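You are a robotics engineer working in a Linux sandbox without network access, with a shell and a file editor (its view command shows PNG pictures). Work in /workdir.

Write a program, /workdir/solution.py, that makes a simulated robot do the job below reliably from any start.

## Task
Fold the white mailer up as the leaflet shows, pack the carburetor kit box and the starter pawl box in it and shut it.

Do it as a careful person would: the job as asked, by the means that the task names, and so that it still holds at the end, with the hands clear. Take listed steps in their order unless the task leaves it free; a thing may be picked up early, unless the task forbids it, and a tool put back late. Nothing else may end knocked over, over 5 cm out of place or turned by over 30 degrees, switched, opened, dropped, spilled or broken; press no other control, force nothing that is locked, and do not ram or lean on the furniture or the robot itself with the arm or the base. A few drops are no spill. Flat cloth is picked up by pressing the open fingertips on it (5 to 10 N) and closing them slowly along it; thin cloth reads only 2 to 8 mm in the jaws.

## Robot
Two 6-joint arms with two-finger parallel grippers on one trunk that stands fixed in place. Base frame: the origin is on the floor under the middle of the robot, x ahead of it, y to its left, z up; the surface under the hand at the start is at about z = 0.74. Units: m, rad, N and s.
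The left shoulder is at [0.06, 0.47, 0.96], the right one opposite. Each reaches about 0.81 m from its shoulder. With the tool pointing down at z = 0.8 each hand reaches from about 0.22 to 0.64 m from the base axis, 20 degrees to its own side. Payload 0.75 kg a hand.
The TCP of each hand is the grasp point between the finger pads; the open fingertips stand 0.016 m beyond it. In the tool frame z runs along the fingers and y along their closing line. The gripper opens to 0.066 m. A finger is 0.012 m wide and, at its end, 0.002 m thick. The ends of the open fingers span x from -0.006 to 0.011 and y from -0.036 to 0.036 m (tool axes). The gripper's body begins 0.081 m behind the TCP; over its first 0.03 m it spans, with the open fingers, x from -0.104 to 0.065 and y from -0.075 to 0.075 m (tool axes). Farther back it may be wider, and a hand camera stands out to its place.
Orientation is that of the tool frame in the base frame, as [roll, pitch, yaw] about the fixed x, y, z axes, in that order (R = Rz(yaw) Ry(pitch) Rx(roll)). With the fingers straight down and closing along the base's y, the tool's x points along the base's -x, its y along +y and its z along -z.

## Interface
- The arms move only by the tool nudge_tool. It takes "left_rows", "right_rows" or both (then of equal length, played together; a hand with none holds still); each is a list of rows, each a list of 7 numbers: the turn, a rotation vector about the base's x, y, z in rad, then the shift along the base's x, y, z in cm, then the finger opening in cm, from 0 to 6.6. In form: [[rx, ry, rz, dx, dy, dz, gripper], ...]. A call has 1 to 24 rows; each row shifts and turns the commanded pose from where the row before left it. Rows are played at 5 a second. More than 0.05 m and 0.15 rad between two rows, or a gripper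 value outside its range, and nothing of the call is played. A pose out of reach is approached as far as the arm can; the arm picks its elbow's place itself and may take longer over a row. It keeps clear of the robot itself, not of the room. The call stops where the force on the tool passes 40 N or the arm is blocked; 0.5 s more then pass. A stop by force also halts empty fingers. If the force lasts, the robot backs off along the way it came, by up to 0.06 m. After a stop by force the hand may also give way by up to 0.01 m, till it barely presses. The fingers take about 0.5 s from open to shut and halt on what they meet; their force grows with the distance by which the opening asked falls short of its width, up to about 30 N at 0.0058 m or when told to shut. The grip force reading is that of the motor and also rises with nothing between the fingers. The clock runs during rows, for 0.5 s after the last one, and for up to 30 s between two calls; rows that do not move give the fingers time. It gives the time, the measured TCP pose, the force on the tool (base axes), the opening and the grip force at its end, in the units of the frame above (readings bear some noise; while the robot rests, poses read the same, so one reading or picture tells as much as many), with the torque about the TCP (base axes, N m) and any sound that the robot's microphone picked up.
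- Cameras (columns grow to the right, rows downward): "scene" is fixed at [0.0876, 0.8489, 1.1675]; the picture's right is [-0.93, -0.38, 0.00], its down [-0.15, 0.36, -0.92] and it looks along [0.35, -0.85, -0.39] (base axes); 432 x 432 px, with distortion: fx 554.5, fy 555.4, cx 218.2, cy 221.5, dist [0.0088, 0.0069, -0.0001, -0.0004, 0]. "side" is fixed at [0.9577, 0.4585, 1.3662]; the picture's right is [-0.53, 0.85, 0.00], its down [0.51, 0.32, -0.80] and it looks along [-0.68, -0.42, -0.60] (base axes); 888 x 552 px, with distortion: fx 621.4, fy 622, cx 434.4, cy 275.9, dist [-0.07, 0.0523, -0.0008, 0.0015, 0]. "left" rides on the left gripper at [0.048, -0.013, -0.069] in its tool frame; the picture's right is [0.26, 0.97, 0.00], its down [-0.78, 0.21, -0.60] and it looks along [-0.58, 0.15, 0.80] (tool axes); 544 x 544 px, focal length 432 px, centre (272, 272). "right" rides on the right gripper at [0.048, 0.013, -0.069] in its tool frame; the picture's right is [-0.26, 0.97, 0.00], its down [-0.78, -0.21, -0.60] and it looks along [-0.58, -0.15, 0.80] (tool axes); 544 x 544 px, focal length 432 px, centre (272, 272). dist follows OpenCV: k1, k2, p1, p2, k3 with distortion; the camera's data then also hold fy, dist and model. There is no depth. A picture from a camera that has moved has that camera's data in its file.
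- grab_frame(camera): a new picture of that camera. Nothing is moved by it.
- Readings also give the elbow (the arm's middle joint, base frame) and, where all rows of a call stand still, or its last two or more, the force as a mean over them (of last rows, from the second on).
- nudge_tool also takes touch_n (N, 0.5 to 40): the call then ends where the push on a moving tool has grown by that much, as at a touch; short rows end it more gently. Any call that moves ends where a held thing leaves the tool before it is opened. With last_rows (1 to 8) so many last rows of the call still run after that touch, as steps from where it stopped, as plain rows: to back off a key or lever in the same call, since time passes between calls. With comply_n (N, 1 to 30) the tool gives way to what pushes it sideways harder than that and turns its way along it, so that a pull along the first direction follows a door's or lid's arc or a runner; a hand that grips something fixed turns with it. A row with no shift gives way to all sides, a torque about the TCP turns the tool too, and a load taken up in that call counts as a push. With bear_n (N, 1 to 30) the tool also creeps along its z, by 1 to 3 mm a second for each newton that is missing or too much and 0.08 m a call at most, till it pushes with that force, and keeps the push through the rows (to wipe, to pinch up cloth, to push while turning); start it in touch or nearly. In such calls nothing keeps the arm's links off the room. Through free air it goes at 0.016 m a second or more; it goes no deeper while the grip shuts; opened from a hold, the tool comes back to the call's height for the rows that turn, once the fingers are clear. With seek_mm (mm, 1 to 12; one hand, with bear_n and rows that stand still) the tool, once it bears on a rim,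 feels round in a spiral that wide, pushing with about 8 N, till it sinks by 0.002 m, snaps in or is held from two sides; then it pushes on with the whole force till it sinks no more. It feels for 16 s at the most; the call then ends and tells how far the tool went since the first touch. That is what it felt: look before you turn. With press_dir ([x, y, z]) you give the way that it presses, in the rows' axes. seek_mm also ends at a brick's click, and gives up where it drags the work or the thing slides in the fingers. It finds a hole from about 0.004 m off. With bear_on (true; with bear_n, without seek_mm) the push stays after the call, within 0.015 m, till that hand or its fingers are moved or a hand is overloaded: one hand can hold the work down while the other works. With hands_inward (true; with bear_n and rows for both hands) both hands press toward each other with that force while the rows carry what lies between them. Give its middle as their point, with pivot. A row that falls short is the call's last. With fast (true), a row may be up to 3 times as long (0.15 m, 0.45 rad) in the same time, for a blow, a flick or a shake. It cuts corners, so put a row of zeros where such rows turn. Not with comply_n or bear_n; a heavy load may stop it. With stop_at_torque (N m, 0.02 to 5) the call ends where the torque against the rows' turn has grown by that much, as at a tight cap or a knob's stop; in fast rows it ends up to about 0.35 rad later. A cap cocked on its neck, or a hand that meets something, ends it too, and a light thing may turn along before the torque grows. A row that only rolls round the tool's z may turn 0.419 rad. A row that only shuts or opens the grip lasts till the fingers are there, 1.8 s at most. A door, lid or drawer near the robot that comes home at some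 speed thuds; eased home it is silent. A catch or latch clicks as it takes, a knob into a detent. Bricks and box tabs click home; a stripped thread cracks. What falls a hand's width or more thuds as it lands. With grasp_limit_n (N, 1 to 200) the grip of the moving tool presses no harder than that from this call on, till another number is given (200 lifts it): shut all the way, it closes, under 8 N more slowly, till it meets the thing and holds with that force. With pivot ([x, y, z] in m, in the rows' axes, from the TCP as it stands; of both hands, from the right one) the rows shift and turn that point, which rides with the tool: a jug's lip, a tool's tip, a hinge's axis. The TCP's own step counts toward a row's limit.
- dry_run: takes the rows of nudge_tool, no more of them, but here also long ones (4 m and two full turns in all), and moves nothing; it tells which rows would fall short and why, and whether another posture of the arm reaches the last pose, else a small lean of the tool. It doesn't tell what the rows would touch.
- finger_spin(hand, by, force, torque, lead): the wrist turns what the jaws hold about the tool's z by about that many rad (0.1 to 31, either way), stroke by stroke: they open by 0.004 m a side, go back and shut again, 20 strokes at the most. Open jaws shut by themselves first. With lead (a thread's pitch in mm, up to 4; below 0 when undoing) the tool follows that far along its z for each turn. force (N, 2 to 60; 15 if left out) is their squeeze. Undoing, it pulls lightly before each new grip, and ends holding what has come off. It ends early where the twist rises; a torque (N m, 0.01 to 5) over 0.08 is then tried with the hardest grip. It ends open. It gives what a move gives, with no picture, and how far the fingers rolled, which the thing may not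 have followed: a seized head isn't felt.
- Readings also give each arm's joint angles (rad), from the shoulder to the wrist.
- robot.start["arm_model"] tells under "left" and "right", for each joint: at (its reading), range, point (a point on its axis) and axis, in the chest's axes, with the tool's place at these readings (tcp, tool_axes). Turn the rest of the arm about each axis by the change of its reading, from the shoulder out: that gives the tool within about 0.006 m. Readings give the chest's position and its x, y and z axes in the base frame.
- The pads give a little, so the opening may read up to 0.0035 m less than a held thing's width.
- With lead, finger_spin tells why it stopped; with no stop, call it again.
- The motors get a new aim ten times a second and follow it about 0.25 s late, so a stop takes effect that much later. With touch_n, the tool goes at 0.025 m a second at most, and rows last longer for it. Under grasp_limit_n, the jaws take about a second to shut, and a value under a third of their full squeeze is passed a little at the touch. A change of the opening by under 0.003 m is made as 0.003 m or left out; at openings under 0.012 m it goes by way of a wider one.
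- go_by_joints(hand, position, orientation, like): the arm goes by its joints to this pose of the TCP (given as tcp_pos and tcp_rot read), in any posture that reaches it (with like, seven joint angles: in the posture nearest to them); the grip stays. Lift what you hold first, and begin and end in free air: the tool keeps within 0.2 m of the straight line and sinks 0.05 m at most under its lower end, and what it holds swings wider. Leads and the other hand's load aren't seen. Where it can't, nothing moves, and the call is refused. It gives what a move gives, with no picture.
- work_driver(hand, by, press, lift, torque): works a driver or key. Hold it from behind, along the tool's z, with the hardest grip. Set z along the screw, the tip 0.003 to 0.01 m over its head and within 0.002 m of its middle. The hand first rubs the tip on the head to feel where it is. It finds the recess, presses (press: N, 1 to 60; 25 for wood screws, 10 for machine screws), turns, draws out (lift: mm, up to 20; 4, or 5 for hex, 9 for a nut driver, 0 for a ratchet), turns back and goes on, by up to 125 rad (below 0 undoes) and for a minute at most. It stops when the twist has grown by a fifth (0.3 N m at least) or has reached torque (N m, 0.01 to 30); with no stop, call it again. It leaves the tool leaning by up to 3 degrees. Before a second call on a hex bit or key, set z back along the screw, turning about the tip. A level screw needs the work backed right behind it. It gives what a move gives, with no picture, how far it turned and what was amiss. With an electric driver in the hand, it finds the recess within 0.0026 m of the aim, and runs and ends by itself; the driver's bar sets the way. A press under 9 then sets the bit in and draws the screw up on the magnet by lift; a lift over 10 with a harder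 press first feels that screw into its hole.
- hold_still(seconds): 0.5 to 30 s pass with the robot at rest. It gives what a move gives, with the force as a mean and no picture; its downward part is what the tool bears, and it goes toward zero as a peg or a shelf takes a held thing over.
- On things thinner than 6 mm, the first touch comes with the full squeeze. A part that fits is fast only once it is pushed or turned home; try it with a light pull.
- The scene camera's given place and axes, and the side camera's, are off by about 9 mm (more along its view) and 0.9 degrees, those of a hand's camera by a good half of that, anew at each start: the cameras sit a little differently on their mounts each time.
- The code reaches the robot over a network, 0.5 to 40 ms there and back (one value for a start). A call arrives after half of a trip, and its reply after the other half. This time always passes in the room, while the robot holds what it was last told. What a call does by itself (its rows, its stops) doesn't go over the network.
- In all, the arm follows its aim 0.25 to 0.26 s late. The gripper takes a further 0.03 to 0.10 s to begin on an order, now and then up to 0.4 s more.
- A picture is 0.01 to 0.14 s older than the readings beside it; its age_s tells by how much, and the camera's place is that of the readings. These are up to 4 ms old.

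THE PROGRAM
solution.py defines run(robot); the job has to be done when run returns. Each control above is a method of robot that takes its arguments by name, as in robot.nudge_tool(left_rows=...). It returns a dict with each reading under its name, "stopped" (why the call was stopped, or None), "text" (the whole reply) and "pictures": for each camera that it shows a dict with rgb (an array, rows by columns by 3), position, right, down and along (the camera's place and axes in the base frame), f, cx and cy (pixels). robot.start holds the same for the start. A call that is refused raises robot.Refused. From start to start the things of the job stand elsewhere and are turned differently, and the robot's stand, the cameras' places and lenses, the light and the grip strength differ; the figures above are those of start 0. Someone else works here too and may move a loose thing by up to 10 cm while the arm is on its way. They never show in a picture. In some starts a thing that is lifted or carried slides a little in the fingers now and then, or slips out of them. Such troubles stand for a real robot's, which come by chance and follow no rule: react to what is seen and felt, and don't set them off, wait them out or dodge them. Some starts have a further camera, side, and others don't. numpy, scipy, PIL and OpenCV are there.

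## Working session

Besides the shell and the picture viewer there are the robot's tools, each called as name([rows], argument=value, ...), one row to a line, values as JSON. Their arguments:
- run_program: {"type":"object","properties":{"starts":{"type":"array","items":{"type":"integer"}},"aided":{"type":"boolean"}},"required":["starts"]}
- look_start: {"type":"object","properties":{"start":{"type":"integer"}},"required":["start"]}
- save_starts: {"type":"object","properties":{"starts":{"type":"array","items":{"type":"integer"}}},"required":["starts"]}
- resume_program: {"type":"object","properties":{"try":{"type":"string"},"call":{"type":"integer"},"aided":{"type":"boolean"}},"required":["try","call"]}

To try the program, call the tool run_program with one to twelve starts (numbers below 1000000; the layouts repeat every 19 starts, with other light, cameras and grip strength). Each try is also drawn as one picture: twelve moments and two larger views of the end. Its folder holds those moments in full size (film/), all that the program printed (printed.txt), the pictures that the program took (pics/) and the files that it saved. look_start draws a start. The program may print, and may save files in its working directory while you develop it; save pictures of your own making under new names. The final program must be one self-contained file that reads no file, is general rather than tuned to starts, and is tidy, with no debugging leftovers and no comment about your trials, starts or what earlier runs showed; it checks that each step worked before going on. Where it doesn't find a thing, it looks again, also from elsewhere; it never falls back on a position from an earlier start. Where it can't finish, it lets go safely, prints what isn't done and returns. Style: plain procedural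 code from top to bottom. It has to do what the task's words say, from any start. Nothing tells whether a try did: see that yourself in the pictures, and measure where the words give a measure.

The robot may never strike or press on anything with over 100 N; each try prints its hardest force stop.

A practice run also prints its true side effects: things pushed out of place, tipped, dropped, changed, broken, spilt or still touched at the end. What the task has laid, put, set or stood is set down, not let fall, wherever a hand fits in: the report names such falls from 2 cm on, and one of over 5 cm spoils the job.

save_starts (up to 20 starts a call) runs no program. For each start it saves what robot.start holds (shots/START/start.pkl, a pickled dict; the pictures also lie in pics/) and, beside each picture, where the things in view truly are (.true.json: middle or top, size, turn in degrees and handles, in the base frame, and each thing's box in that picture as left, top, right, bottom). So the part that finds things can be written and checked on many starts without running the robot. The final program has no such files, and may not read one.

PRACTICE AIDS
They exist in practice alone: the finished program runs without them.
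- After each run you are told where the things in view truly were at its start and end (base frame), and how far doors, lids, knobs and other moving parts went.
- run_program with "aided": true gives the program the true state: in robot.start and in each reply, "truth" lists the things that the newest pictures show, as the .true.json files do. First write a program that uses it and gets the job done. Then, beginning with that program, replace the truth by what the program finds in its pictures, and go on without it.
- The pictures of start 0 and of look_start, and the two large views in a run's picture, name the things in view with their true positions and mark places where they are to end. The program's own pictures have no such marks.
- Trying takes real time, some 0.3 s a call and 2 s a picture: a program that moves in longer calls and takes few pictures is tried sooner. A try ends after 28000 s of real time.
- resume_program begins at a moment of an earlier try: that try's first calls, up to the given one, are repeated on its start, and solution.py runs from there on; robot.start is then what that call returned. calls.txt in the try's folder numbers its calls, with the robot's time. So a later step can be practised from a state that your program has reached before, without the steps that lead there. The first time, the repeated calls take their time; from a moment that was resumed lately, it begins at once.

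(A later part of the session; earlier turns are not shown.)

View /tmp/m148.png

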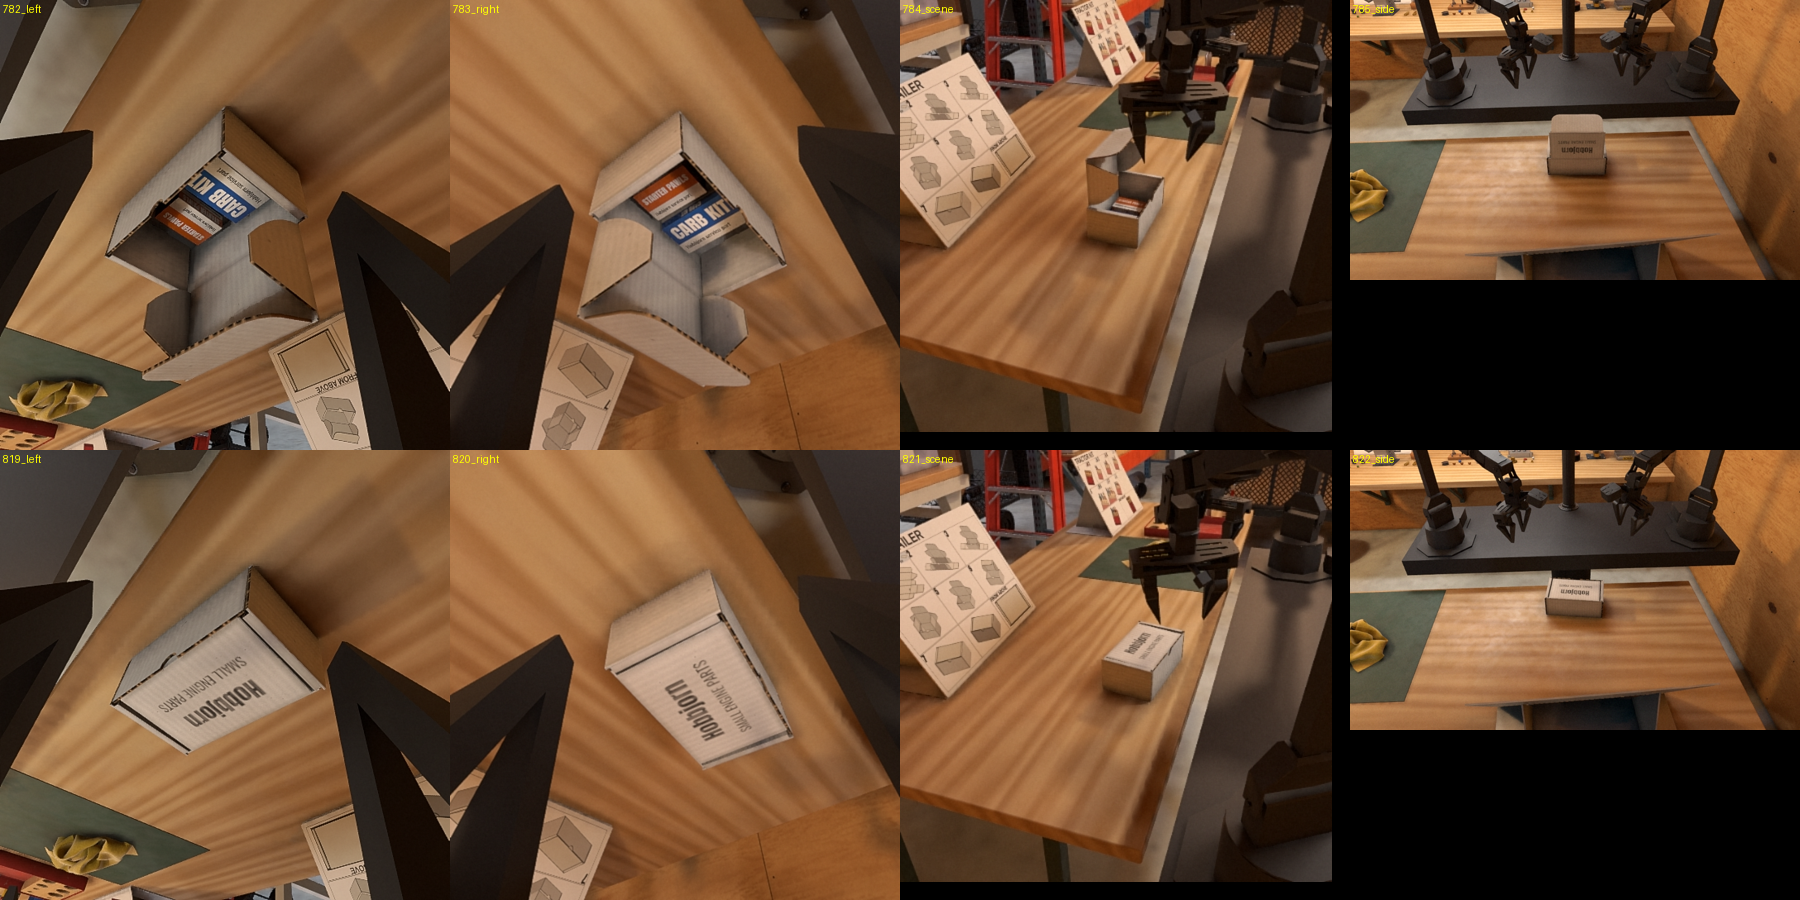

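```bash
cd /workdir && cat > solution.py <<'E'
def run(robot):
    s = robot.start
    print(s.get("stopped"))
    for k in ("t", "left_wrist_force", "right_wrist_force", "left_finger_gap", "right_finger_gap", "left_tcp_pos", "right_tcp_pos"):
        print(k, s.get(k))
E
sed -n 1,140p runs/078_start130/calls.txt | grep -n go_by; grep -n go_by runs/078_start130/calls.txt
```

```text
1:1 1.6 s go_by_joints
2:2 3.1 s go_by_joints
64:64 114.3 s go_by_joints
65:65 115.0 s go_by_joints
66:66 115.8 s go_by_joints
67:67 116.5 s go_by_joints
1:1 1.6 s go_by_joints
2:2 3.1 s go_by_joints
64:64 114.3 s go_by_joints
65:65 115.0 s go_by_joints
66:66 115.8 s go_by_joints
67:67 116.5 s go_by_joints
```

resume_program(try="078_start148", call=755)

```text
start 148: the program ran to its end; ended at 1334 s after 0 calls; force stops 1, the hardest at 40 N; side effects: parts mailer lid is still touched; parts mailer flap is still touched; parts mailer left side is still touched; parts mailer left roll is still touched; picture: runs/079_start148/film.png
truly, at the start (base frame, m): white mailer middle [0.347, -0.026, 0.741], turned -86.0 degrees; carburetor kit box middle [0.329, 0.338, 0.749], turned 42.0 degrees; white mailer inside top [0.351, -0.026, 0.743], turned -86.0 degrees; starter pawl box middle [0.292, -0.367, 0.75], turned -39.0 degrees; white mailer right wall top middle [0.358, -0.187, 0.741], turned to -0.0 degrees (shut 90.0, open 0.0); white mailer right outer wall middle [0.356, -0.149, 0.741], turned to -0.0 degrees (shut 90.0, open 0.0); white mailer right inner wall middle [0.361, -0.224, 0.741], turned to -0.0 degrees (shut 90.0, open 0.0); white mailer right back ear middle [0.439, -0.128, 0.741], turned to 0.0 degrees (shut 90.0, open 0.0); white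 mailer right front ear middle [0.27, -0.14, 0.741], turned to -0.0 degrees (shut 90.0, open 0.0); white mailer right lid wing middle [0.524, -0.116, 0.741], turned to 0.0 degrees (shut 90.0, open 0.0); white mailer back wall middle [0.433, -0.02, 0.741], turned to -0.0 degrees (shut 90.0, open 0.0); white mailer front wall middle [0.261, -0.033, 0.741], turned to 0.0 degrees (shut 90.0, open 0.0); white mailer lid middle [0.517, -0.014, 0.741], turned to -0.0 degrees (shut 90.0, open 0.0); white mailer left front ear middle [0.255, 0.075, 0.741], turned to -0.0 degrees (shut 90.0, open 0.0); white mailer left wall top middle [0.335, 0.134, 0.741], turned to -0.0 degrees (shut 90.0, open 0.0); white mailer left outer wall middle [0.338, 0.096, 0.741], turned to -0.0 degrees (shut 90.0, open 0.0)
truly, at the end (base frame, m): white mailer middle [0.37, 0.0, 0.741], turned -92.0 degrees; carburetor kit box middle [0.376, 0.028, 0.752], turned 177.0 degrees; white mailer inside top [0.374, 0.0, 0.743], turned -92.0 degrees; starter pawl box middle [0.375, -0.032, 0.753], turned 176.0 degrees; white mailer left wall top middle [0.374, 0.085, 0.811], turned to 85.0 degrees (shut 90.0, open 0.0); white mailer left lid wing middle [0.371, 0.073, 0.824], turned to 98.8 degrees (shut 90.0, open 0.0); white mailer tuck flap middle [0.337, 0.001, 0.847], turned to 114.7 degrees (shut 90.0, open 0.0); white mailer left outer wall middle [0.374, 0.088, 0.776], turned to 89.6 degrees (shut 90.0, open 0.0); white mailer lid middle [0.383, -0.001, 0.843], turned to 48.3 degrees (shut 90.0, open 0.0); white mailer left inner wall middle [0.373, 0.081, 0.777], turned to 94.3 degrees (shut 90.0, open 0.0); white mailer left front ear middle [0.345, 0.086, 0.775], turned to 89.5 degrees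 (shut 90.0, open 0.0); white mailer left back ear middle [0.402, 0.084, 0.774], turned to 89.5 degrees (shut 90.0, open 0.0); white mailer right lid wing middle [0.364, -0.073, 0.824], turned to 98.8 degrees (shut 90.0, open 0.0); white mailer right wall top middle [0.366, -0.085, 0.811], turned to 85.8 degrees (shut 90.0, open 0.0); white mailer front wall middle [0.318, 0.002, 0.776], turned to 89.5 degrees (shut 90.0, open 0.0); white mailer right inner wall middle [0.367, -0.082, 0.777], turned to 93.6 degrees (shut 90.0, open 0.0)
truly, parts that move: white mailer right wall top turns from 90 (shut) to 0 (open) degrees: -0 at the start, -0 to 92 on the way, 85.8 at the end; white mailer right outer wall turns from 90 (shut) to 0 (open) degrees: -0 at the start, -5.8 to 91.2 on the way, 89.6 at the end; white mailer right inner wall turns from 90 (shut) to 0 (open) degrees: -0 at the start, -0 to 111.2 on the way, 93.6 at the end; white mailer right back ear turns from 90 (shut) to 0 (open) degrees: 0 at the start, -49 to 172 on the way, 89.5 at the end; white mailer right front ear turns from 90 (shut) to 0 (open) degrees: -0 at the start, -29.7 to 172 on the way, 89.5 at the end; white mailer right lid wing turns from 90 (shut) to 0 (open) degrees: 0 at the start, -16.5 to 172 on the way, 98.8 at the end; white mailer back wall turns from 90 (shut) to 0 (open) degrees: -0 at the start, -0 to 154 on the way, 91.1 at the end; white mailer front wall turns from 90 (shut) to 0 (open) degrees: 0 at the start, 0 to 149.2 on the way, 89.5 at the end
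stopped in row 3 (right hand): the held thing left the tool; the commanded pose is now the measured one
t 1333.8
left_wrist_force [-1.2, 1.3, 0.1]
right_wrist_force [-2.4, -2.3, 0.4]
left_finger_gap 0.0296
right_finger_gap 0.0269
left_tcp_pos [0.3702, 0.1009, 0.8303]
right_tcp_pos [0.3448, -0.0088, 0.8802]
```

resume_program(try="078_start148", call=740)

```text
start 148: the program ran to its end; ended at 1304 s after 0 calls; force stops 1, the hardest at 40 N; side effects: none; picture: runs/080_start148/film.png
truly, at the start (base frame, m): white mailer middle [0.347, -0.026, 0.741], turned -86.0 degrees; carburetor kit box middle [0.329, 0.338, 0.749], turned 42.0 degrees; white mailer inside top [0.351, -0.026, 0.743], turned -86.0 degrees; starter pawl box middle [0.292, -0.367, 0.75], turned -39.0 degrees; white mailer right wall top middle [0.358, -0.187, 0.741], turned to -0.0 degrees (shut 90.0, open 0.0); white mailer right outer wall middle [0.356, -0.149, 0.741], turned to -0.0 degrees (shut 90.0, open 0.0); white mailer right inner wall middle [0.361, -0.224, 0.741], turned to -0.0 degrees (shut 90.0, open 0.0); white mailer right back ear middle [0.439, -0.128, 0.741], turned to 0.0 degrees (shut 90.0, open 0.0); white mailer right front ear middle [0.27, -0.14, 0.741], turned to -0.0 degrees (shut 90.0, open 0.0); white mailer right lid wing middle [0.524, -0.116, 0.741], turned to 0.0 degrees (shut 90.0, open 0.0); white mailer back wall middle [0.433, -0.02, 0.741], turned to -0.0 degrees (shut 90.0, open 0.0); white mailer front wall middle [0.261, -0.033, 0.741], turned to 0.0 degrees (shut 90.0, open 0.0); white mailer lid middle [0.517, -0.014, 0.741], turned to -0.0 degrees (shut 90.0, open 0.0); white mailer left front ear middle [0.255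, 0.075, 0.741], turned to -0.0 degrees (shut 90.0, open 0.0); white mailer left wall top middle [0.335, 0.134, 0.741], turned to -0.0 degrees (shut 90.0, open 0.0); white mailer left outer wall middle [0.338, 0.096, 0.741], turned to -0.0 degrees (shut 90.0, open 0.0)
truly, at the end (base frame, m): white mailer middle [0.37, 0.0, 0.741], turned -93.0 degrees; carburetor kit box middle [0.376, 0.028, 0.752], turned 177.0 degrees; white mailer inside top [0.374, 0.0, 0.743], turned -93.0 degrees; starter pawl box middle [0.375, -0.032, 0.753], turned 176.0 degrees; white mailer right lid wing middle [0.395, -0.074, 0.86], turned to 98.9 degrees (shut 90.0, open 0.0); white mailer left lid wing middle [0.402, 0.072, 0.86], turned to 98.9 degrees (shut 90.0, open 0.0); white mailer tuck flap middle [0.395, -0.001, 0.919], turned to 75.0 degrees (shut 90.0, open 0.0); white mailer right wall top middle [0.366, -0.085, 0.811], turned to 85.8 degrees (shut 90.0, open 0.0); white mailer left wall top middle [0.374, 0.085, 0.811], turned to 85.0 degrees (shut 90.0, open 0.0); white mailer right front ear middle [0.337, -0.084, 0.775], turned to 89.5 degrees (shut 90.0, open 0.0); white mailer left front ear middle [0.345, 0.086, 0.775], turned to 89.5 degrees (shut 90.0, open 0.0); white mailer right outer wall middle [0.366, -0.088, 0.776], turned to 89.6 degrees (shut 90.0, open 0.0); white mailer right inner wall middle [0.366, -0.081, 0.777], turned to 93.6 degrees (shut 90.0, open 0.0); white mailer left outer wall middle [0.374, 0.088, 0.776], turned to 89.6 degrees (shut 90.0, open 0.0); white mailer left inner wall middle [0.374, 0.081, 0.777], turned to 94.3 degrees (shut 90.0, open 0.0); white mailer lid middle [0.424, -0.002, 0.86], turned to -0.6 degrees (shut 90.0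, open 0.0)
truly, parts that move: white mailer right wall top turns from 90 (shut) to 0 (open) degrees: -0 at the start, -0 to 92 on the way, 85.8 at the end; white mailer right outer wall turns from 90 (shut) to 0 (open) degrees: -0 at the start, -5.8 to 91.2 on the way, 89.6 at the end; white mailer right inner wall turns from 90 (shut) to 0 (open) degrees: -0 at the start, -0 to 111.2 on the way, 93.6 at the end; white mailer right back ear turns from 90 (shut) to 0 (open) degrees: 0 at the start, -49 to 172 on the way, 89.5 at the end; white mailer right front ear turns from 90 (shut) to 0 (open) degrees: -0 at the start, -29.7 to 172 on the way, 89.5 at the end; white mailer right lid wing turns from 90 (shut) to 0 (open) degrees: 0 at the start, -16.5 to 172 on the way, 98.9 at the end; white mailer back wall turns from 90 (shut) to 0 (open) degrees: -0 at the start, -0 to 154 on the way, 89.2 at the end; white mailer front wall turns from 90 (shut) to 0 (open) degrees: 0 at the start, 0 to 149.2 on the way, 89.5 at the end
None
t 1304.4
left_wrist_force [0.5, 0.1, -4.0]
right_wrist_force [-0.3, 0.6, -3.0]
left_finger_gap 0.0655
right_finger_gap 0.0659
left_tcp_pos [0.255, 0.1568, 0.994]
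right_tcp_pos [0.2552, -0.1485, 0.9927]
```

resume_program(try="078_start148", call=764)

```text
start 148: the program ran to its end; ended at 1343 s after 0 calls; force stops 0; side effects: parts mailer lid is still touched; parts mailer flap is still touched; parts mailer left side is still touched; parts mailer left roll is still touched; parts mailer front is still touched; picture: runs/081_start148/film.png
truly, at the start (base frame, m): white mailer middle [0.347, -0.026, 0.741], turned -86.0 degrees; carburetor kit box middle [0.329, 0.338, 0.749], turned 42.0 degrees; white mailer inside top [0.351, -0.026, 0.743], turned -86.0 degrees; starter pawl box middle [0.292, -0.367, 0.75], turned -39.0 degrees; white mailer right wall top middle [0.358, -0.187, 0.741], turned to -0.0 degrees (shut 90.0, open 0.0); white mailer right outer wall middle [0.356, -0.149, 0.741], turned to -0.0 degrees (shut 90.0, open 0.0); white mailer right inner wall middle [0.361, -0.224, 0.741], turned to -0.0 degrees (shut 90.0, open 0.0); white mailer right back ear middle [0.439, -0.128, 0.741], turned to 0.0 degrees (shut 90.0, open 0.0); white mailer right front ear middle [0.27, -0.14, 0.741], turned to -0.0 degrees (shut 90.0, open 0.0); white mailer right lid wing middle [0.524, -0.116, 0.741], turned to 0.0 degrees (shut 90.0, open 0.0); white mailer back wall middle [0.433, -0.02, 0.741], turned to -0.0 degrees (shut 90.0, open 0.0); white mailer front wall middle [0.261, -0.033, 0.741], turned to 0.0 degrees (shut 90.0, open 0.0); white mailer lid middle [0.517, -0.014, 0.741], turned to -0.0 degrees (shut 90.0, open 0.0); white mailer left front ear middle [0.255, 0.075, 0.741], turned to -0.0 degrees (shut 90.0, open 0.0); white mailer left wall top middle [0.335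, 0.134, 0.741], turned to -0.0 degrees (shut 90.0, open 0.0); white mailer left outer wall middle [0.338, 0.096, 0.741], turned to -0.0 degrees (shut 90.0, open 0.0)
truly, at the end (base frame, m): white mailer middle [0.366, -0.002, 0.742], turned -95.0 degrees; carburetor kit box middle [0.373, 0.026, 0.752], turned 175.0 degrees; starter pawl box middle [0.37, -0.034, 0.753], turned 174.0 degrees; white mailer left wall top middle [0.373, 0.083, 0.811], turned to 85.0 degrees (shut 90.0, open 0.0); white mailer tuck flap middle [0.319, 0.002, 0.809], turned to 101.5 degrees (shut 90.0, open 0.0); white mailer left lid wing middle [0.368, 0.071, 0.801], turned to 98.7 degrees (shut 90.0, open 0.0); white mailer left outer wall middle [0.373, 0.086, 0.776], turned to 89.6 degrees (shut 90.0, open 0.0); white mailer lid middle [0.369, -0.002, 0.825], turned to 72.1 degrees (shut 90.0, open 0.0); white mailer left inner wall middle [0.373, 0.079, 0.777], turned to 94.4 degrees (shut 90.0, open 0.0); white mailer left front ear middle [0.343, 0.085, 0.776], turned to 89.6 degrees (shut 90.0, open 0.0); white mailer front wall middle [0.313, 0.002, 0.776], turned to 86.6 degrees (shut 90.0, open 0.0); white mailer right lid wing middle [0.356, -0.075, 0.801], turned to 98.7 degrees (shut 90.0, open 0.0); white mailer right wall top middle [0.359, -0.087, 0.811], turned to 85.8 degrees (shut 90.0, open 0.0); white mailer right inner wall middle [0.359, -0.083, 0.777], turned to 93.6 degrees (shut 90.0, open 0.0); white mailer right outer wall middle [0.359, -0.09, 0.776], turned to 89.6 degrees (shut 90.0, open 0.0); white mailer back wall middle [0.417, -0.006, 0.776], turned to 90.6 degrees (shut 90.0, open 0.0)
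truly, parts that move: white mailer right wall top turns from 90 (shut) to 0 (open) degrees: -0 at the start, -0 to 85.8 on the way, 85.8 at the end; white mailer right outer wall turns from 90 (shut) to 0 (open) degrees: -0 at the start, -0 to 89.6 on the way, 89.6 at the end; white mailer right inner wall turns from 90 (shut) to 0 (open) degrees: -0 at the start, -0 to 93.6 on the way, 93.6 at the end; white mailer right back ear turns from 90 (shut) to 0 (open) degrees: 0 at the start, 0 to 0 on the way, 0 at the end; white mailer right front ear turns from 90 (shut) to 0 (open) degrees: -0 at the start, -0 to -0 on the way, -0 at the end; white mailer right lid wing turns from 90 (shut) to 0 (open) degrees: 0 at the start, 0 to 98.8 on the way, 98.7 at the end; white mailer back wall turns from 90 (shut) to 0 (open) degrees: -0 at the start, -0 to 90.7 on the way, 90.6 at the end; white mailer front wall turns from 90 (shut) to 0 (open) degrees: 0 at the start, 0 to 90 on the way, 86.6 at the end
None
t 1342.7
left_wrist_force [0.9, -0.4, 13.7]
right_wrist_force [1.6, -1.1, 0.9]
left_finger_gap 0.0293
right_finger_gap 0.0449
left_tcp_pos [0.3693, 0.1073, 0.8253]
right_tcp_pos [0.317, -0.0176, 0.8346]
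```

resume_program(try="078_start130", call=63)

```text
start 130: the program ran to its end; ended at 114 s after 0 calls; force stops 0; side effects: starter pawl box was let fall 4 cm into its place; picture: runs/082_start130/film.png
truly, at the start (base frame, m): white mailer middle [0.307, 0.005, 0.741], turned -117.0 degrees; carburetor kit box middle [0.376, 0.293, 0.749], turned 94.0 degrees; white mailer inside top [0.31, 0.003, 0.743], turned -117.0 degrees; starter pawl box middle [0.339, -0.313, 0.75], turned 2.0 degrees; white mailer left outer wall middle [0.363, 0.114, 0.741], turned to -0.0 degrees (shut 90.0, open 0.0); white mailer left wall top middle [0.38, 0.148, 0.741], turned to -0.0 degrees (shut 90.0, open 0.0); white mailer left front ear middle [0.281, 0.139, 0.741], turned to -0.0 degrees (shut 90.0, open 0.0); white mailer left inner wall middle [0.397, 0.181, 0.741], turned to -0.0 degrees (shut 90.0, open 0.0); white mailer left back ear middle [0.431, 0.062, 0.741], turned to 0.0 degrees (shut 90.0, open 0.0); white mailer front wall middle [0.23, 0.044, 0.741], turned to 0.0 degrees (shut 90.0, open 0.0); white mailer back wall middle [0.383, -0.035, 0.741], turned to -0.0 degrees (shut 90.0, open 0.0); white mailer left lid wing middle [0.504, 0.018, 0.741], turned to 0.0 degrees (shut 90.0, open 0.0); white mailer right back ear middle [0.332, -0.13, 0.741], turned to 0.0 degrees (shut 90.0, open 0.0); white mailer right wall top middle [0.233, -0.138, 0.741], turned to -0.0 degrees (shut 90.0, open 0.0); white mailer right outer wall middle [0.25, -0.105, 0.741], turned to -0.0 degrees (shut 90.0, open 0.0); white mailer right inner wall middle [0.216, -0.171, 0.741], turned to -0.0 degrees (shut 90.0, open 0.0)
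truly, at the end (base frame, m): white mailer middle [0.307, 0.005, 0.741], turned -117.0 degrees; carburetor kit box middle [0.541, 0.294, 0.749], turned 90.0 degrees; white mailer inside top [0.31, 0.003, 0.743], turned -117.0 degrees; starter pawl box middle [0.457, -0.307, 0.75], turned 52.0 degrees; white mailer right lid wing middle [0.411, -0.164, 0.741], turned to 0.0 degrees (shut 90.0, open 0.0); white mailer tuck flap middle [0.53, -0.11, 0.741], turned to -0.0 degrees (shut 90.0, open 0.0); white mailer lid middle [0.458, -0.073, 0.741], turned to -0.0 degrees (shut 90.0, open 0.0); white mailer right back ear middle [0.332, -0.13, 0.741], turned to 0.0 degrees (shut 90.0, open 0.0); white mailer back wall middle [0.383, -0.035, 0.741], turned to -0.0 degrees (shut 90.0, open 0.0); white mailer right inner wall middle [0.216, -0.171, 0.741], turned to -0.0 degrees (shut 90.0, open 0.0); white mailer right wall top middle [0.233, -0.138, 0.741], turned to -0.0 degrees (shut 90.0, open 0.0); white mailer left inner wall middle [0.397, 0.181, 0.741], turned to -0.0 degrees (shut 90.0, open 0.0); white mailer right outer wall middle [0.25, -0.105, 0.741], turned to -0.0 degrees (shut 90.0, open 0.0); yellow towel middle [0.424, -0.614, 0.763], its own corners [[0.411, -0.603, 0.743], [0.386, -0.716, 0.772], [0.351, -0.676, 0.756], [0.528, -0.562, 0.745]], 23% lying open; white mailer left wall top middle [0.38, 0.148, 0.741], turned to -0.0 degrees (shut 90.0, open 0.0); white mailer left lid wing middle [0.504, 0.018, 0.741], turned to 0.0 degrees (shut 90.0, open 0.0)
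truly, parts that move: white mailer left outer wall turns from 90 (shut) to 0 (open) degrees: -0 at the start, -0 to -0 on the way, -0 at the end; white mailer left wall top turns from 90 (shut) to 0 (open) degrees: -0 at the start, -0 to -0 on the way, -0 at the end; white mailer left front ear turns from 90 (shut) to 0 (open) degrees: -0 at the start, -0 to -0 on the way, -0 at the end; white mailer left inner wall turns from 90 (shut) to 0 (open) degrees: -0 at the start, -0 to -0 on the way, -0 at the end; white mailer left back ear turns from 90 (shut) to 0 (open) degrees: 0 at the start, 0 to 0 on the way, 0 at the end; white mailer front wall turns from 90 (shut) to 0 (open) degrees: 0 at the start, 0 to 0 on the way, 0 at the end; white mailer back wall turns from 90 (shut) to 0 (open) degrees: -0 at the start, -0 to -0 on the way, -0 at the end; white mailer left lid wing turns from 90 (shut) to 0 (open) degrees: 0 at the start, 0 to 0 on the way, 0 at the end
stopped in row 12 (right hand): the held thing left the tool; the commanded pose is now the measured one
t 113.5
left_wrist_force [0.7, -1.1, -0.2]
right_wrist_force [5.4, 2.4, -0.5]
left_finger_gap 0.0659
right_finger_gap 0.0086
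left_tcp_pos [0.3237, 0.3557, 0.9874]
right_tcp_pos [0.4869, -0.3029, 0.8035]
```

resume_program(try="078_start148", call=766)

```text
start 148: the program ran to its end; ended at 1345 s after 0 calls; force stops 0; side effects: parts mailer lid is still touched; parts mailer front is still touched; picture: runs/083_start148/film.png
truly, at the start (base frame, m): white mailer middle [0.347, -0.026, 0.741], turned -86.0 degrees; carburetor kit box middle [0.329, 0.338, 0.749], turned 42.0 degrees; white mailer inside top [0.351, -0.026, 0.743], turned -86.0 degrees; starter pawl box middle [0.292, -0.367, 0.75], turned -39.0 degrees; white mailer right wall top middle [0.358, -0.187, 0.741], turned to -0.0 degrees (shut 90.0, open 0.0); white mailer right outer wall middle [0.356, -0.149, 0.741], turned to -0.0 degrees (shut 90.0, open 0.0); white mailer right inner wall middle [0.361, -0.224, 0.741], turned to -0.0 degrees (shut 90.0, open 0.0); white mailer right back ear middle [0.439, -0.128, 0.741], turned to 0.0 degrees (shut 90.0, open 0.0); white mailer right front ear middle [0.27, -0.14, 0.741], turned to -0.0 degrees (shut 90.0, open 0.0); white mailer right lid wing middle [0.524, -0.116, 0.741], turned to 0.0 degrees (shut 90.0, open 0.0); white mailer back wall middle [0.433, -0.02, 0.741], turned to -0.0 degrees (shut 90.0, open 0.0); white mailer front wall middle [0.261, -0.033, 0.741], turned to 0.0 degrees (shut 90.0, open 0.0); white mailer lid middle [0.517, -0.014, 0.741], turned to -0.0 degrees (shut 90.0, open 0.0); white mailer left front ear middle [0.255, 0.075, 0.741], turned to -0.0 degrees (shut 90.0, open 0.0); white mailer left wall top middle [0.335, 0.134, 0.741], turned to -0.0 degrees (shut 90.0, open 0.0); white mailer left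 outer wall middle [0.338, 0.096, 0.741], turned to -0.0 degrees (shut 90.0, open 0.0)
truly, at the end (base frame, m): white mailer middle [0.353, -0.001, 0.75], turned -95.0 degrees; white mailer lid middle [0.341, 0.0, 0.82], turned to 86.8 degrees (shut 90.0, open 0.0); white mailer left wall top middle [0.349, 0.085, 0.818], turned to 85.0 degrees (shut 90.0, open 0.0); white mailer tuck flap middle [0.297, 0.004, 0.783], turned to 92.1 degrees (shut 90.0, open 0.0); white mailer front wall middle [0.294, 0.005, 0.775], turned to 85.1 degrees (shut 90.0, open 0.0); white mailer right wall top middle [0.333, -0.085, 0.818], turned to 85.8 degrees (shut 90.0, open 0.0); white mailer left lid wing middle [0.352, 0.073, 0.795], turned to 98.7 degrees (shut 90.0, open 0.0); white mailer right inner wall middle [0.339, -0.081, 0.785], turned to 93.6 degrees (shut 90.0, open 0.0); white mailer left outer wall middle [0.355, 0.088, 0.784], turned to 89.6 degrees (shut 90.0, open 0.0); white mailer left inner wall middle [0.354, 0.081, 0.786], turned to 94.4 degrees (shut 90.0, open 0.0); white mailer right outer wall middle [0.338, -0.088, 0.784], turned to 89.6 degrees (shut 90.0, open 0.0); white mailer back wall middle [0.397, -0.005, 0.793], turned to 91.1 degrees (shut 90.0, open 0.0); white mailer left front ear middle [0.324, 0.087, 0.779], turned to 89.5 degrees (shut 90.0, open 0.0); leaflet middle [0.779, -0.001, 0.873], turned -88.0 degrees
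truly, parts that move: white mailer right wall top turns from 90 (shut) to 0 (open) degrees: -0 at the start, -0 to 85.8 on the way, 85.8 at the end; white mailer right outer wall turns from 90 (shut) to 0 (open) degrees: -0 at the start, -0 to 89.6 on the way, 89.6 at the end; white mailer right inner wall turns from 90 (shut) to 0 (open) degrees: -0 at the start, -0 to 93.6 on the way, 93.6 at the end; white mailer right back ear turns from 90 (shut) to 0 (open) degrees: 0 at the start, 0 to 0 on the way, 0 at the end; white mailer right front ear turns from 90 (shut) to 0 (open) degrees: -0 at the start, -0 to -0 on the way, -0 at the end; white mailer right lid wing turns from 90 (shut) to 0 (open) degrees: 0 at the start, 0 to 0 on the way, 0 at the end; white mailer back wall turns from 90 (shut) to 0 (open) degrees: -0 at the start, -0 to 91.1 on the way, 91.1 at the end; white mailer front wall turns from 90 (shut) to 0 (open) degrees: 0 at the start, 0 to 86.8 on the way, 85.1 at the end
None
t 1345.4
left_wrist_force [-0.3, 0.7, -5.0]
right_wrist_force [-0.7, -5.7, 10.9]
left_finger_gap 0.0296
right_finger_gap 0.0651
left_tcp_pos [0.3669, 0.1022, 0.8705]
right_tcp_pos [0.3083, -0.0138, 0.8324]
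```

```bash
cd /workdir && python - <<'E'
import glob,numpy as np
def load(r):
    L=[l.split() for l in open(r+'/calls.txt')]
    t=np.array([float(l[1]) for l in L]); return np.diff(np.r_[0,t]),[l[3] for l in L]
d,n=load('runs/078_start148')
others=[load(r) for r in sorted(glob.glob('runs/07[78]_*')) if '148' not in r]
def align(d,n,e,m):
    A=np.zeros((len(d)+1,len(e)+1)); A[:,0]=np.arange(len(d)+1)*.6; A[0]=np.arange(len(e)+1)*.6
    C=np.minimum(np.abs(np.log(d[:,None]+.5)-np.log(e[None]+.5))*2,1)+2*(np.array(n)[:,None]!=np.array(m)[None])
    for i in range(len(d)):
        row=np.minimum(A[i,:-1]+C[i],A[i,1:]+.6); row=np.r_[A[i+1,0],row]
        k=np.arange(len(row))*.6; A[i+1]=np.minimum.accumulate(row-k)+k
    i,j=len(d),len(e); out=np.full(len(d),np.nan)
    while i and j:
        if abs(A[i,j]-A[i-1,j-1]-C[i-1,j-1])<1e-9: out[i-1]=e[j-1]; i-=1;j-=1
        elif abs(A[i,j]-A[i-1,j]-.6)<1e-9: i-=1
        else: j-=1
    return out
M=np.array([align(d,n,*o) for o in others])
import warnings; warnings.simplefilter('ignore')
med=np.nanmedian(M,0); mx=np.nanmax(M,0); mn=np.nanmin(M,0); cnt=(~np.isnan(M)).sum(0)
for i in range(len(d)):
    if cnt[i]<6 or (d[i]>mx[i]+.15 or d[i]<mn[i]-.15) and d[i]<4: print(i+1,n[i],round(d[i],1),cnt[i],round(mn[i],1),round(med[i],1),round(mx[i],1))
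print([i+1 for i in range(len(n)) if n[i]=='hold_still'])
E
```

```text
259 nudge_tool 0.9 3 0.8 0.9 0.9
306 nudge_tool 2.5 19 3.0 3.2 4.2
342 nudge_tool 1.9 3 0.9 0.9 1.0
428 nudge_tool 1.7 19 2.1 2.1 2.2
491 nudge_tool 1.9 3 1.7 1.8 1.9
492 nudge_tool 1.5 2 1.5 1.5 1.5
493 nudge_tool 1.5 2 1.5 1.5 1.5
494 nudge_tool 1.5 3 1.4 1.5 1.6
504 nudge_tool 1.3 5 1.3 1.3 1.3
630 nudge_tool 0.9 3 0.9 1.0 2.1
640 nudge_tool 1.1 19 1.5 3.7 4.6
642 nudge_tool 0.9 2 0.9 0.9 0.9
643 nudge_tool 0.9 2 0.9 0.9 1.0
714 nudge_tool 0.9 19 1.1 1.1 1.2
761 go_by_joints 0.8 4 0.7 0.8 0.8
762 go_by_joints 0.7 4 0.7 0.8 0.9
773 nudge_tool 1.1 19 1.3 1.3 1.5
[197, 231, 262, 296, 334, 365, 394, 423, 463, 541, 674, 702, 730, 769]
```

```bash
cd /workdir && python - <<'E'
import numpy as np
L=[l.split() for l in open('runs/078_start148/calls.txt')]
t=np.array([float(l[1]) for l in L]); d=np.diff(np.r_[0,t])
for a,b in((296,366),(423,464),(485,510),(625,650)):
    print(' '.join(f"{i+1}{L[i][3][0]}:{d[i]:.1f}" for i in range(a-1,b))); print()
E
```

```text
296h:4.5 297n:4.5 298n:1.3 299n:4.1 300n:4.7 301g:0.0 302g:0.2 303g:0.1 304g:0.1 305n:4.5 306n:2.5 307n:1.7 308n:1.1 309n:1.3 310n:1.4 311n:1.3 312n:2.5 313n:2.5 314g:0.0 315g:0.2 316g:0.2 317g:0.0 318n:7.6 319n:0.9 320n:0.9 321n:0.9 322n:1.1 323n:2.5 324n:5.7 325n:1.2 326n:1.6 327n:1.1 328n:1.1 329n:1.5 330n:1.1 331n:1.1 332n:1.0 333n:0.9 334h:3.5 335n:0.9 336n:1.3 337n:1.2 338n:1.5 339n:2.3 340n:4.7 341n:5.8 342n:1.9 343g:0.0 344g:0.1 345g:0.2 346g:0.1 347n:7.4 348n:0.7 349n:0.9 350n:0.9 351n:0.9 352n:1.1 353n:0.7 354n:2.3 355n:4.4 356n:1.3 357n:1.5 358n:1.1 359n:0.9 360n:1.3 361n:1.1 362n:1.1 363n:1.0 364n:0.9 365h:3.5 366n:1.6

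423h:3.5 424n:1.4 425n:1.3 426n:1.2 427n:1.5 428n:1.7 429n:4.5 430n:3.8 431g:0.0 432g:0.2 433g:0.1 434g:0.1 435n:4.8 436n:2.3 437n:1.7 438n:1.1 439n:1.3 440n:1.4 441n:1.3 442n:2.5 443n:2.5 444g:0.0 445g:0.2 446g:0.2 447g:0.1 448n:4.6 449n:1.5 450n:1.1 451n:4.0 452n:1.3 453n:1.7 454n:1.5 455n:2.7 456n:1.9 457n:2.1 458n:2.1 459n:2.3 460n:1.5 461n:1.3 462n:1.1 463h:2.5 464n:4.5

485n:1.3 486n:1.1 487n:1.3 488n:1.2 489n:1.7 490n:1.3 491n:1.9 492n:1.5 493n:1.5 494n:1.5 495n:1.5 496n:1.3 497n:1.4 498n:1.9 499n:1.5 500n:1.5 501n:1.5 502n:1.5 503n:1.4 504n:1.3 505n:2.3 506n:1.5 507n:1.5 508n:1.5 509n:1.5 510n:1.3

625g:0.0 626n:2.5 627g:0.0 628n:2.0 629n:3.4 630n:0.9 631n:0.9 632n:0.9 633g:0.0 634n:2.1 635n:0.9 636n:1.1 637n:2.9 638n:1.3 639n:5.8 640n:1.1 641n:1.3 642n:0.9 643n:0.9 644n:0.9 645g:0.0 646n:2.5 647n:1.3 648n:1.5 649n:1.9 650n:1.3
```

resume_program(try="078_start148", call=428)

```text
start 148: the program ran to its end; ended at 760 s after 0 calls; force stops 1, the hardest at 40 N; side effects: none; picture: runs/084_start148/film.png
truly, at the start (base frame, m): white mailer middle [0.347, -0.026, 0.741], turned -86.0 degrees; carburetor kit box middle [0.329, 0.338, 0.749], turned 42.0 degrees; white mailer inside top [0.351, -0.026, 0.743], turned -86.0 degrees; starter pawl box middle [0.292, -0.367, 0.75], turned -39.0 degrees; white mailer right wall top middle [0.358, -0.187, 0.741], turned to -0.0 degrees (shut 90.0, open 0.0); white mailer right outer wall middle [0.356, -0.149, 0.741], turned to -0.0 degrees (shut 90.0, open 0.0); white mailer right inner wall middle [0.361, -0.224, 0.741], turned to -0.0 degrees (shut 90.0, open 0.0); white mailer right back ear middle [0.439, -0.128, 0.741], turned to 0.0 degrees (shut 90.0, open 0.0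); white mailer right front ear middle [0.27, -0.14, 0.741], turned to -0.0 degrees (shut 90.0, open 0.0); white mailer right lid wing middle [0.524, -0.116, 0.741], turned to 0.0 degrees (shut 90.0, open 0.0); white mailer back wall middle [0.433, -0.02, 0.741], turned to -0.0 degrees (shut 90.0, open 0.0); white mailer front wall middle [0.261, -0.033, 0.741], turned to 0.0 degrees (shut 90.0, open 0.0); white mailer lid middle [0.517, -0.014, 0.741], turned to -0.0 degrees (shut 90.0, open 0.0); white mailer left front ear middle [0.255, 0.075, 0.741], turned to -0.0 degrees (shut 90.0, open 0.0); white mailer left wall top middle [0.335, 0.134, 0.741], turned to -0.0 degrees (shut 90.0, open 0.0); white mailer left outer wall middle [0.338, 0.096, 0.741], turned to -0.0 degrees (shut 90.0, open 0.0)
truly, at the end (base frame, m): white mailer middle [0.391, -0.002, 0.741], turned -96.0 degrees; carburetor kit box middle [0.452, 0.34, 0.749], turned -90.0 degrees; white mailer inside top [0.395, -0.003, 0.743], turned -96.0 degrees; starter pawl box middle [0.443, -0.367, 0.75], turned 90.0 degrees; white mailer lid middle [0.447, -0.008, 0.86], turned to 0.2 degrees (shut 90.0, open 0.0); white mailer left front ear middle [0.368, 0.082, 0.776], turned to 99.2 degrees (shut 90.0, open 0.0); white mailer front wall middle [0.338, 0.003, 0.776], turned to 86.8 degrees (shut 90.0, open 0.0); white mailer left wall top middle [0.407, 0.158, 0.742], turned to 0.9 degrees (shut 90.0, open 0.0); white mailer left outer wall middle [0.403, 0.12, 0.742], turned to 0.0 degrees (shut 90.0, open 0.0); white mailer left inner wall middle [0.41, 0.195, 0.742], turned to -0.0 degrees (shut 90.0, open 0.0); white mailer back wall middle [0.444, -0.007, 0.776], turned to 87.8 degrees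 (shut 90.0, open 0.0); white mailer right front ear middle [0.352, -0.08, 0.776], turned to 98.7 degrees (shut 90.0, open 0.0); white mailer left back ear middle [0.429, 0.076, 0.775], turned to 98.6 degrees (shut 90.0, open 0.0); white mailer left lid wing middle [0.457, 0.094, 0.86], turned to 0.0 degrees (shut 90.0, open 0.0); white mailer tuck flap middle [0.449, -0.008, 0.941], turned to 0.0 degrees (shut 90.0, open 0.0); white mailer right lid wing middle [0.436, -0.109, 0.86], turned to 1.3 degrees (shut 90.0, open 0.0)
truly, parts that move: white mailer right wall top turns from 90 (shut) to 0 (open) degrees: -0 at the start, -0 to 1.3 on the way, 0.8 at the end; white mailer right outer wall turns from 90 (shut) to 0 (open) degrees: -0 at the start, -5.8 to 1.6 on the way, 0.1 at the end; white mailer right inner wall turns from 90 (shut) to 0 (open) degrees: -0 at the start, -0 to 1.3 on the way, 0.9 at the end; white mailer right back ear turns from 90 (shut) to 0 (open) degrees: 0 at the start, -49 to 172 on the way, 98.8 at the end; white mailer right front ear turns from 90 (shut) to 0 (open) degrees: -0 at the start, -29.7 to 172 on the way, 98.7 at the end; white mailer right lid wing turns from 90 (shut) to 0 (open) degrees: 0 at the start, 0 to 9.7 on the way, 1.3 at the end; white mailer back wall turns from 90 (shut) to 0 (open) degrees: -0 at the start, -0 to 154 on the way, 87.8 at the end; white mailer front wall turns from 90 (shut) to 0 (open) degrees: 0 at the start, 0 to 149.2 on the way, 86.8 at the end
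None
t 760.1
left_wrist_force [3.2, -2.3, -5.3]
right_wrist_force [1.4, 2.5, -3.6]
left_finger_gap 0.0542
right_finger_gap 0.0655
left_tcp_pos [0.3715, 0.156, 0.8295]
right_tcp_pos [0.3644, -0.0005, 0.8588]
```

resume_program(try="078_start148", call=160)

```text
start 148: the program ran to its end; ended at 279 s after 0 calls; force stops 0; side effects: none; picture: runs/085_start148/film.png
truly, at the start (base frame, m): white mailer middle [0.347, -0.026, 0.741], turned -86.0 degrees; carburetor kit box middle [0.329, 0.338, 0.749], turned 42.0 degrees; white mailer inside top [0.351, -0.026, 0.743], turned -86.0 degrees; starter pawl box middle [0.292, -0.367, 0.75], turned -39.0 degrees; white mailer right wall top middle [0.358, -0.187, 0.741], turned to -0.0 degrees (shut 90.0, open 0.0); white mailer right outer wall middle [0.356, -0.149, 0.741], turned to -0.0 degrees (shut 90.0, open 0.0); white mailer right inner wall middle [0.361, -0.224, 0.741], turned to -0.0 degrees (shut 90.0, open 0.0); white mailer right back ear middle [0.439, -0.128, 0.741], turned to 0.0 degrees (shut 90.0, open 0.0); white mailer right front ear middle [0.27, -0.14, 0.741], turned to -0.0 degrees (shut 90.0, open 0.0); white mailer right lid wing middle [0.524, -0.116, 0.741], turned to 0.0 degrees (shut 90.0, open 0.0); white mailer back wall middle [0.433, -0.02, 0.741], turned to -0.0 degrees (shut 90.0, open 0.0); white mailer front wall middle [0.261, -0.033, 0.741], turned to 0.0 degrees (shut 90.0, open 0.0); white mailer lid middle [0.517, -0.014, 0.741], turned to -0.0 degrees (shut 90.0, open 0.0); white mailer left front ear middle [0.255, 0.075, 0.741], turned to -0.0 degrees (shut 90.0, open 0.0); white mailer left wall top middle [0.335, 0.134, 0.741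], turned to -0.0 degrees (shut 90.0, open 0.0); white mailer left outer wall middle [0.338, 0.096, 0.741], turned to -0.0 degrees (shut 90.0, open 0.0)
truly, at the end (base frame, m): white mailer middle [0.374, -0.001, 0.742], turned -105.0 degrees; carburetor kit box middle [0.452, 0.34, 0.749], turned -90.0 degrees; white mailer inside top [0.378, -0.002, 0.743], turned -105.0 degrees; starter pawl box middle [0.443, -0.367, 0.75], turned 90.0 degrees; white mailer front wall middle [0.291, 0.021, 0.742], turned to 0.0 degrees (shut 90.0, open 0.0); white mailer right outer wall middle [0.342, -0.12, 0.742], turned to 0.0 degrees (shut 90.0, open 0.0); white mailer right front ear middle [0.265, -0.083, 0.742], turned to 0.0 degrees (shut 90.0, open 0.0); white mailer back wall middle [0.457, -0.024, 0.741], turned to -0.0 degrees (shut 90.0, open 0.0); white mailer right wall top middle [0.332, -0.157, 0.742], turned to 0.0 degrees (shut 90.0, open 0.0); white mailer right back ear middle [0.428, -0.127, 0.741], turned to -0.0 degrees (shut 90.0, open 0.0); white mailer left front ear middle [0.32, 0.125, 0.742], turned to 0.0 degrees (shut 90.0, open 0.0); white mailer left outer wall middle [0.406, 0.117, 0.742], turned to 0.0 degrees (shut 90.0, open 0.0); white mailer right inner wall middle [0.323, -0.192, 0.742], turned to 0.0 degrees (shut 90.0, open 0.0); white mailer left back ear middle [0.484, 0.081, 0.742], turned to 0.0 degrees (shut 90.0, open 0.0); white mailer left wall top middle [0.416, 0.154, 0.742], turned to 0.1 degrees (shut 90.0, open 0.0); white mailer lid middle [0.539, -0.046, 0.742], turned to 0.0 degrees (shut 90.0, open 0.0)
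truly, parts that move: white mailer right wall top turns from 90 (shut) to 0 (open) degrees: -0 at the start, -0 to -0 on the way, 0 at the end; white mailer right outer wall turns from 90 (shut) to 0 (open) degrees: -0 at the start, -0 to -0 on the way, 0 at the end; white mailer right inner wall turns from 90 (shut) to 0 (open) degrees: -0 at the start, -0 to -0 on the way, 0 at the end; white mailer right back ear turns from 90 (shut) to 0 (open) degrees: 0 at the start, 0 to 0 on the way, -0 at the end; white mailer right front ear turns from 90 (shut) to 0 (open) degrees: -0 at the start, -0 to -0 on the way, 0 at the end; white mailer right lid wing turns from 90 (shut) to 0 (open) degrees: 0 at the start, 0 to 0 on the way, 0 at the end; white mailer back wall turns from 90 (shut) to 0 (open) degrees: -0 at the start, -0 to -0 on the way, -0 at the end; white mailer front wall turns from 90 (shut) to 0 (open) degrees: 0 at the start, 0 to 0 on the way, 0 at the end
None
t 278.7
left_wrist_force [0.8, -0.6, -1.0]
right_wrist_force [4.3, 6.3, -1.8]
left_finger_gap 0.0655
right_finger_gap 0.0659
left_tcp_pos [0.3194, 0.354, 0.9816]
right_tcp_pos [0.3397, -0.0287, 0.9426]
```

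resume_program(try="078_start148", call=304)

```text
start 148: the program ran to its end; ended at 545 s after 0 calls; force stops 0; side effects: none; picture: runs/086_start148/film.png
truly, at the start (base frame, m): white mailer middle [0.347, -0.026, 0.741], turned -86.0 degrees; carburetor kit box middle [0.329, 0.338, 0.749], turned 42.0 degrees; white mailer inside top [0.351, -0.026, 0.743], turned -86.0 degrees; starter pawl box middle [0.292, -0.367, 0.75], turned -39.0 degrees; white mailer right wall top middle [0.358, -0.187, 0.741], turned to -0.0 degrees (shut 90.0, open 0.0); white mailer right outer wall middle [0.356, -0.149, 0.741], turned to -0.0 degrees (shut 90.0, open 0.0); white mailer right inner wall middle [0.361, -0.224, 0.741], turned to -0.0 degrees (shut 90.0, open 0.0); white mailer right back ear middle [0.439, -0.128, 0.741], turned to 0.0 degrees (shut 90.0, open 0.0); white mailer right front ear middle [0.27, -0.14, 0.741], turned to -0.0 degrees (shut 90.0, open 0.0); white mailer right lid wing middle [0.524, -0.116, 0.741], turned to 0.0 degrees (shut 90.0, open 0.0); white mailer back wall middle [0.433, -0.02, 0.741], turned to -0.0 degrees (shut 90.0, open 0.0); white mailer front wall middle [0.261, -0.033, 0.741], turned to 0.0 degrees (shut 90.0, open 0.0); white mailer lid middle [0.517, -0.014, 0.741], turned to -0.0 degrees (shut 90.0, open 0.0); white mailer left front ear middle [0.255, 0.075, 0.741], turned to -0.0 degrees (shut 90.0, open 0.0); white mailer left wall top middle [0.335, 0.134, 0.741], turned to -0.0 degrees (shut 90.0, open 0.0); white mailer left outer wall middle [0.338, 0.096, 0.741], turned to -0.0 degrees (shut 90.0, open 0.0)
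truly, at the end (base frame, m): white mailer middle [0.376, 0.001, 0.742], turned -105.0 degrees; carburetor kit box middle [0.452, 0.34, 0.749], turned -90.0 degrees; white mailer inside top [0.379, -0.001, 0.743], turned -105.0 degrees; starter pawl box middle [0.443, -0.367, 0.75], turned 90.0 degrees; white mailer right lid wing middle [0.4, -0.112, 0.86], turned to 1.5 degrees (shut 90.0, open 0.0); white mailer right front ear middle [0.292, -0.088, 0.774], turned to -12.9 degrees (shut 90.0, open 0.0); white mailer tuck flap middle [0.428, -0.014, 0.941], turned to -0.0 degrees (shut 90.0, open 0.0); white mailer left front ear middle [0.351, 0.119, 0.774], turned to -6.3 degrees (shut 90.0, open 0.0); white mailer left lid wing middle [0.454, 0.085, 0.86], turned to 0.0 degrees (shut 90.0, open 0.0); white mailer right inner wall middle [0.324, -0.19, 0.743], turned to 1.1 degrees (shut 90.0, open 0.0); white mailer right wall top middle [0.334, -0.155, 0.742], turned to 1.0 degrees (shut 90.0, open 0.0); white mailer lid middle [0.427, -0.013, 0.86], turned to 1.2 degrees (shut 90.0, open 0.0); white mailer right back ear middle [0.407, -0.118, 0.774], turned to -21.7 degrees (shut 90.0, open 0.0); white mailer right outer wall middle [0.344, -0.118, 0.742], turned to 0.0 degrees (shut 90.0, open 0.0); white mailer front wall middle [0.325, 0.014, 0.776], turned to 88.2 degrees (shut 90.0, open 0.0); white mailer left outer wall middle [0.408, 0.119, 0.741], turned to -0.0 degrees (shut 90.0, open 0.0)
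truly, parts that move: white mailer right wall top turns from 90 (shut) to 0 (open) degrees: -0 at the start, -0 to 1.3 on the way, 1 at the end; white mailer right outer wall turns from 90 (shut) to 0 (open) degrees: -0 at the start, -5.8 to 1.6 on the way, 0 at the end; white mailer right inner wall turns from 90 (shut) to 0 (open) degrees: -0 at the start, -0 to 1.3 on the way, 1.1 at the end; white mailer right back ear turns from 90 (shut) to 0 (open) degrees: 0 at the start, -49 to 43.8 on the way, -21.7 at the end; white mailer right front ear turns from 90 (shut) to 0 (open) degrees: -0 at the start, -29.7 to -0 on the way, -12.9 at the end; white mailer right lid wing turns from 90 (shut) to 0 (open) degrees: 0 at the start, 0 to 9.7 on the way, 1.5 at the end; white mailer back wall turns from 90 (shut) to 0 (open) degrees: -0 at the start, -0 to 154 on the way, 88.5 at the end; white mailer front wall turns from 90 (shut) to 0 (open) degrees: 0 at the start, 0 to 149.2 on the way, 88.2 at the end
None
t 545.0
left_wrist_force [3.4, -4.5, -0.3]
right_wrist_force [2.7, 4.6, 0.1]
left_finger_gap 0.0655
right_finger_gap 0.0659
left_tcp_pos [0.249, 0.1537, 0.9929]
right_tcp_pos [0.2534, -0.1586, 0.9897]
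```

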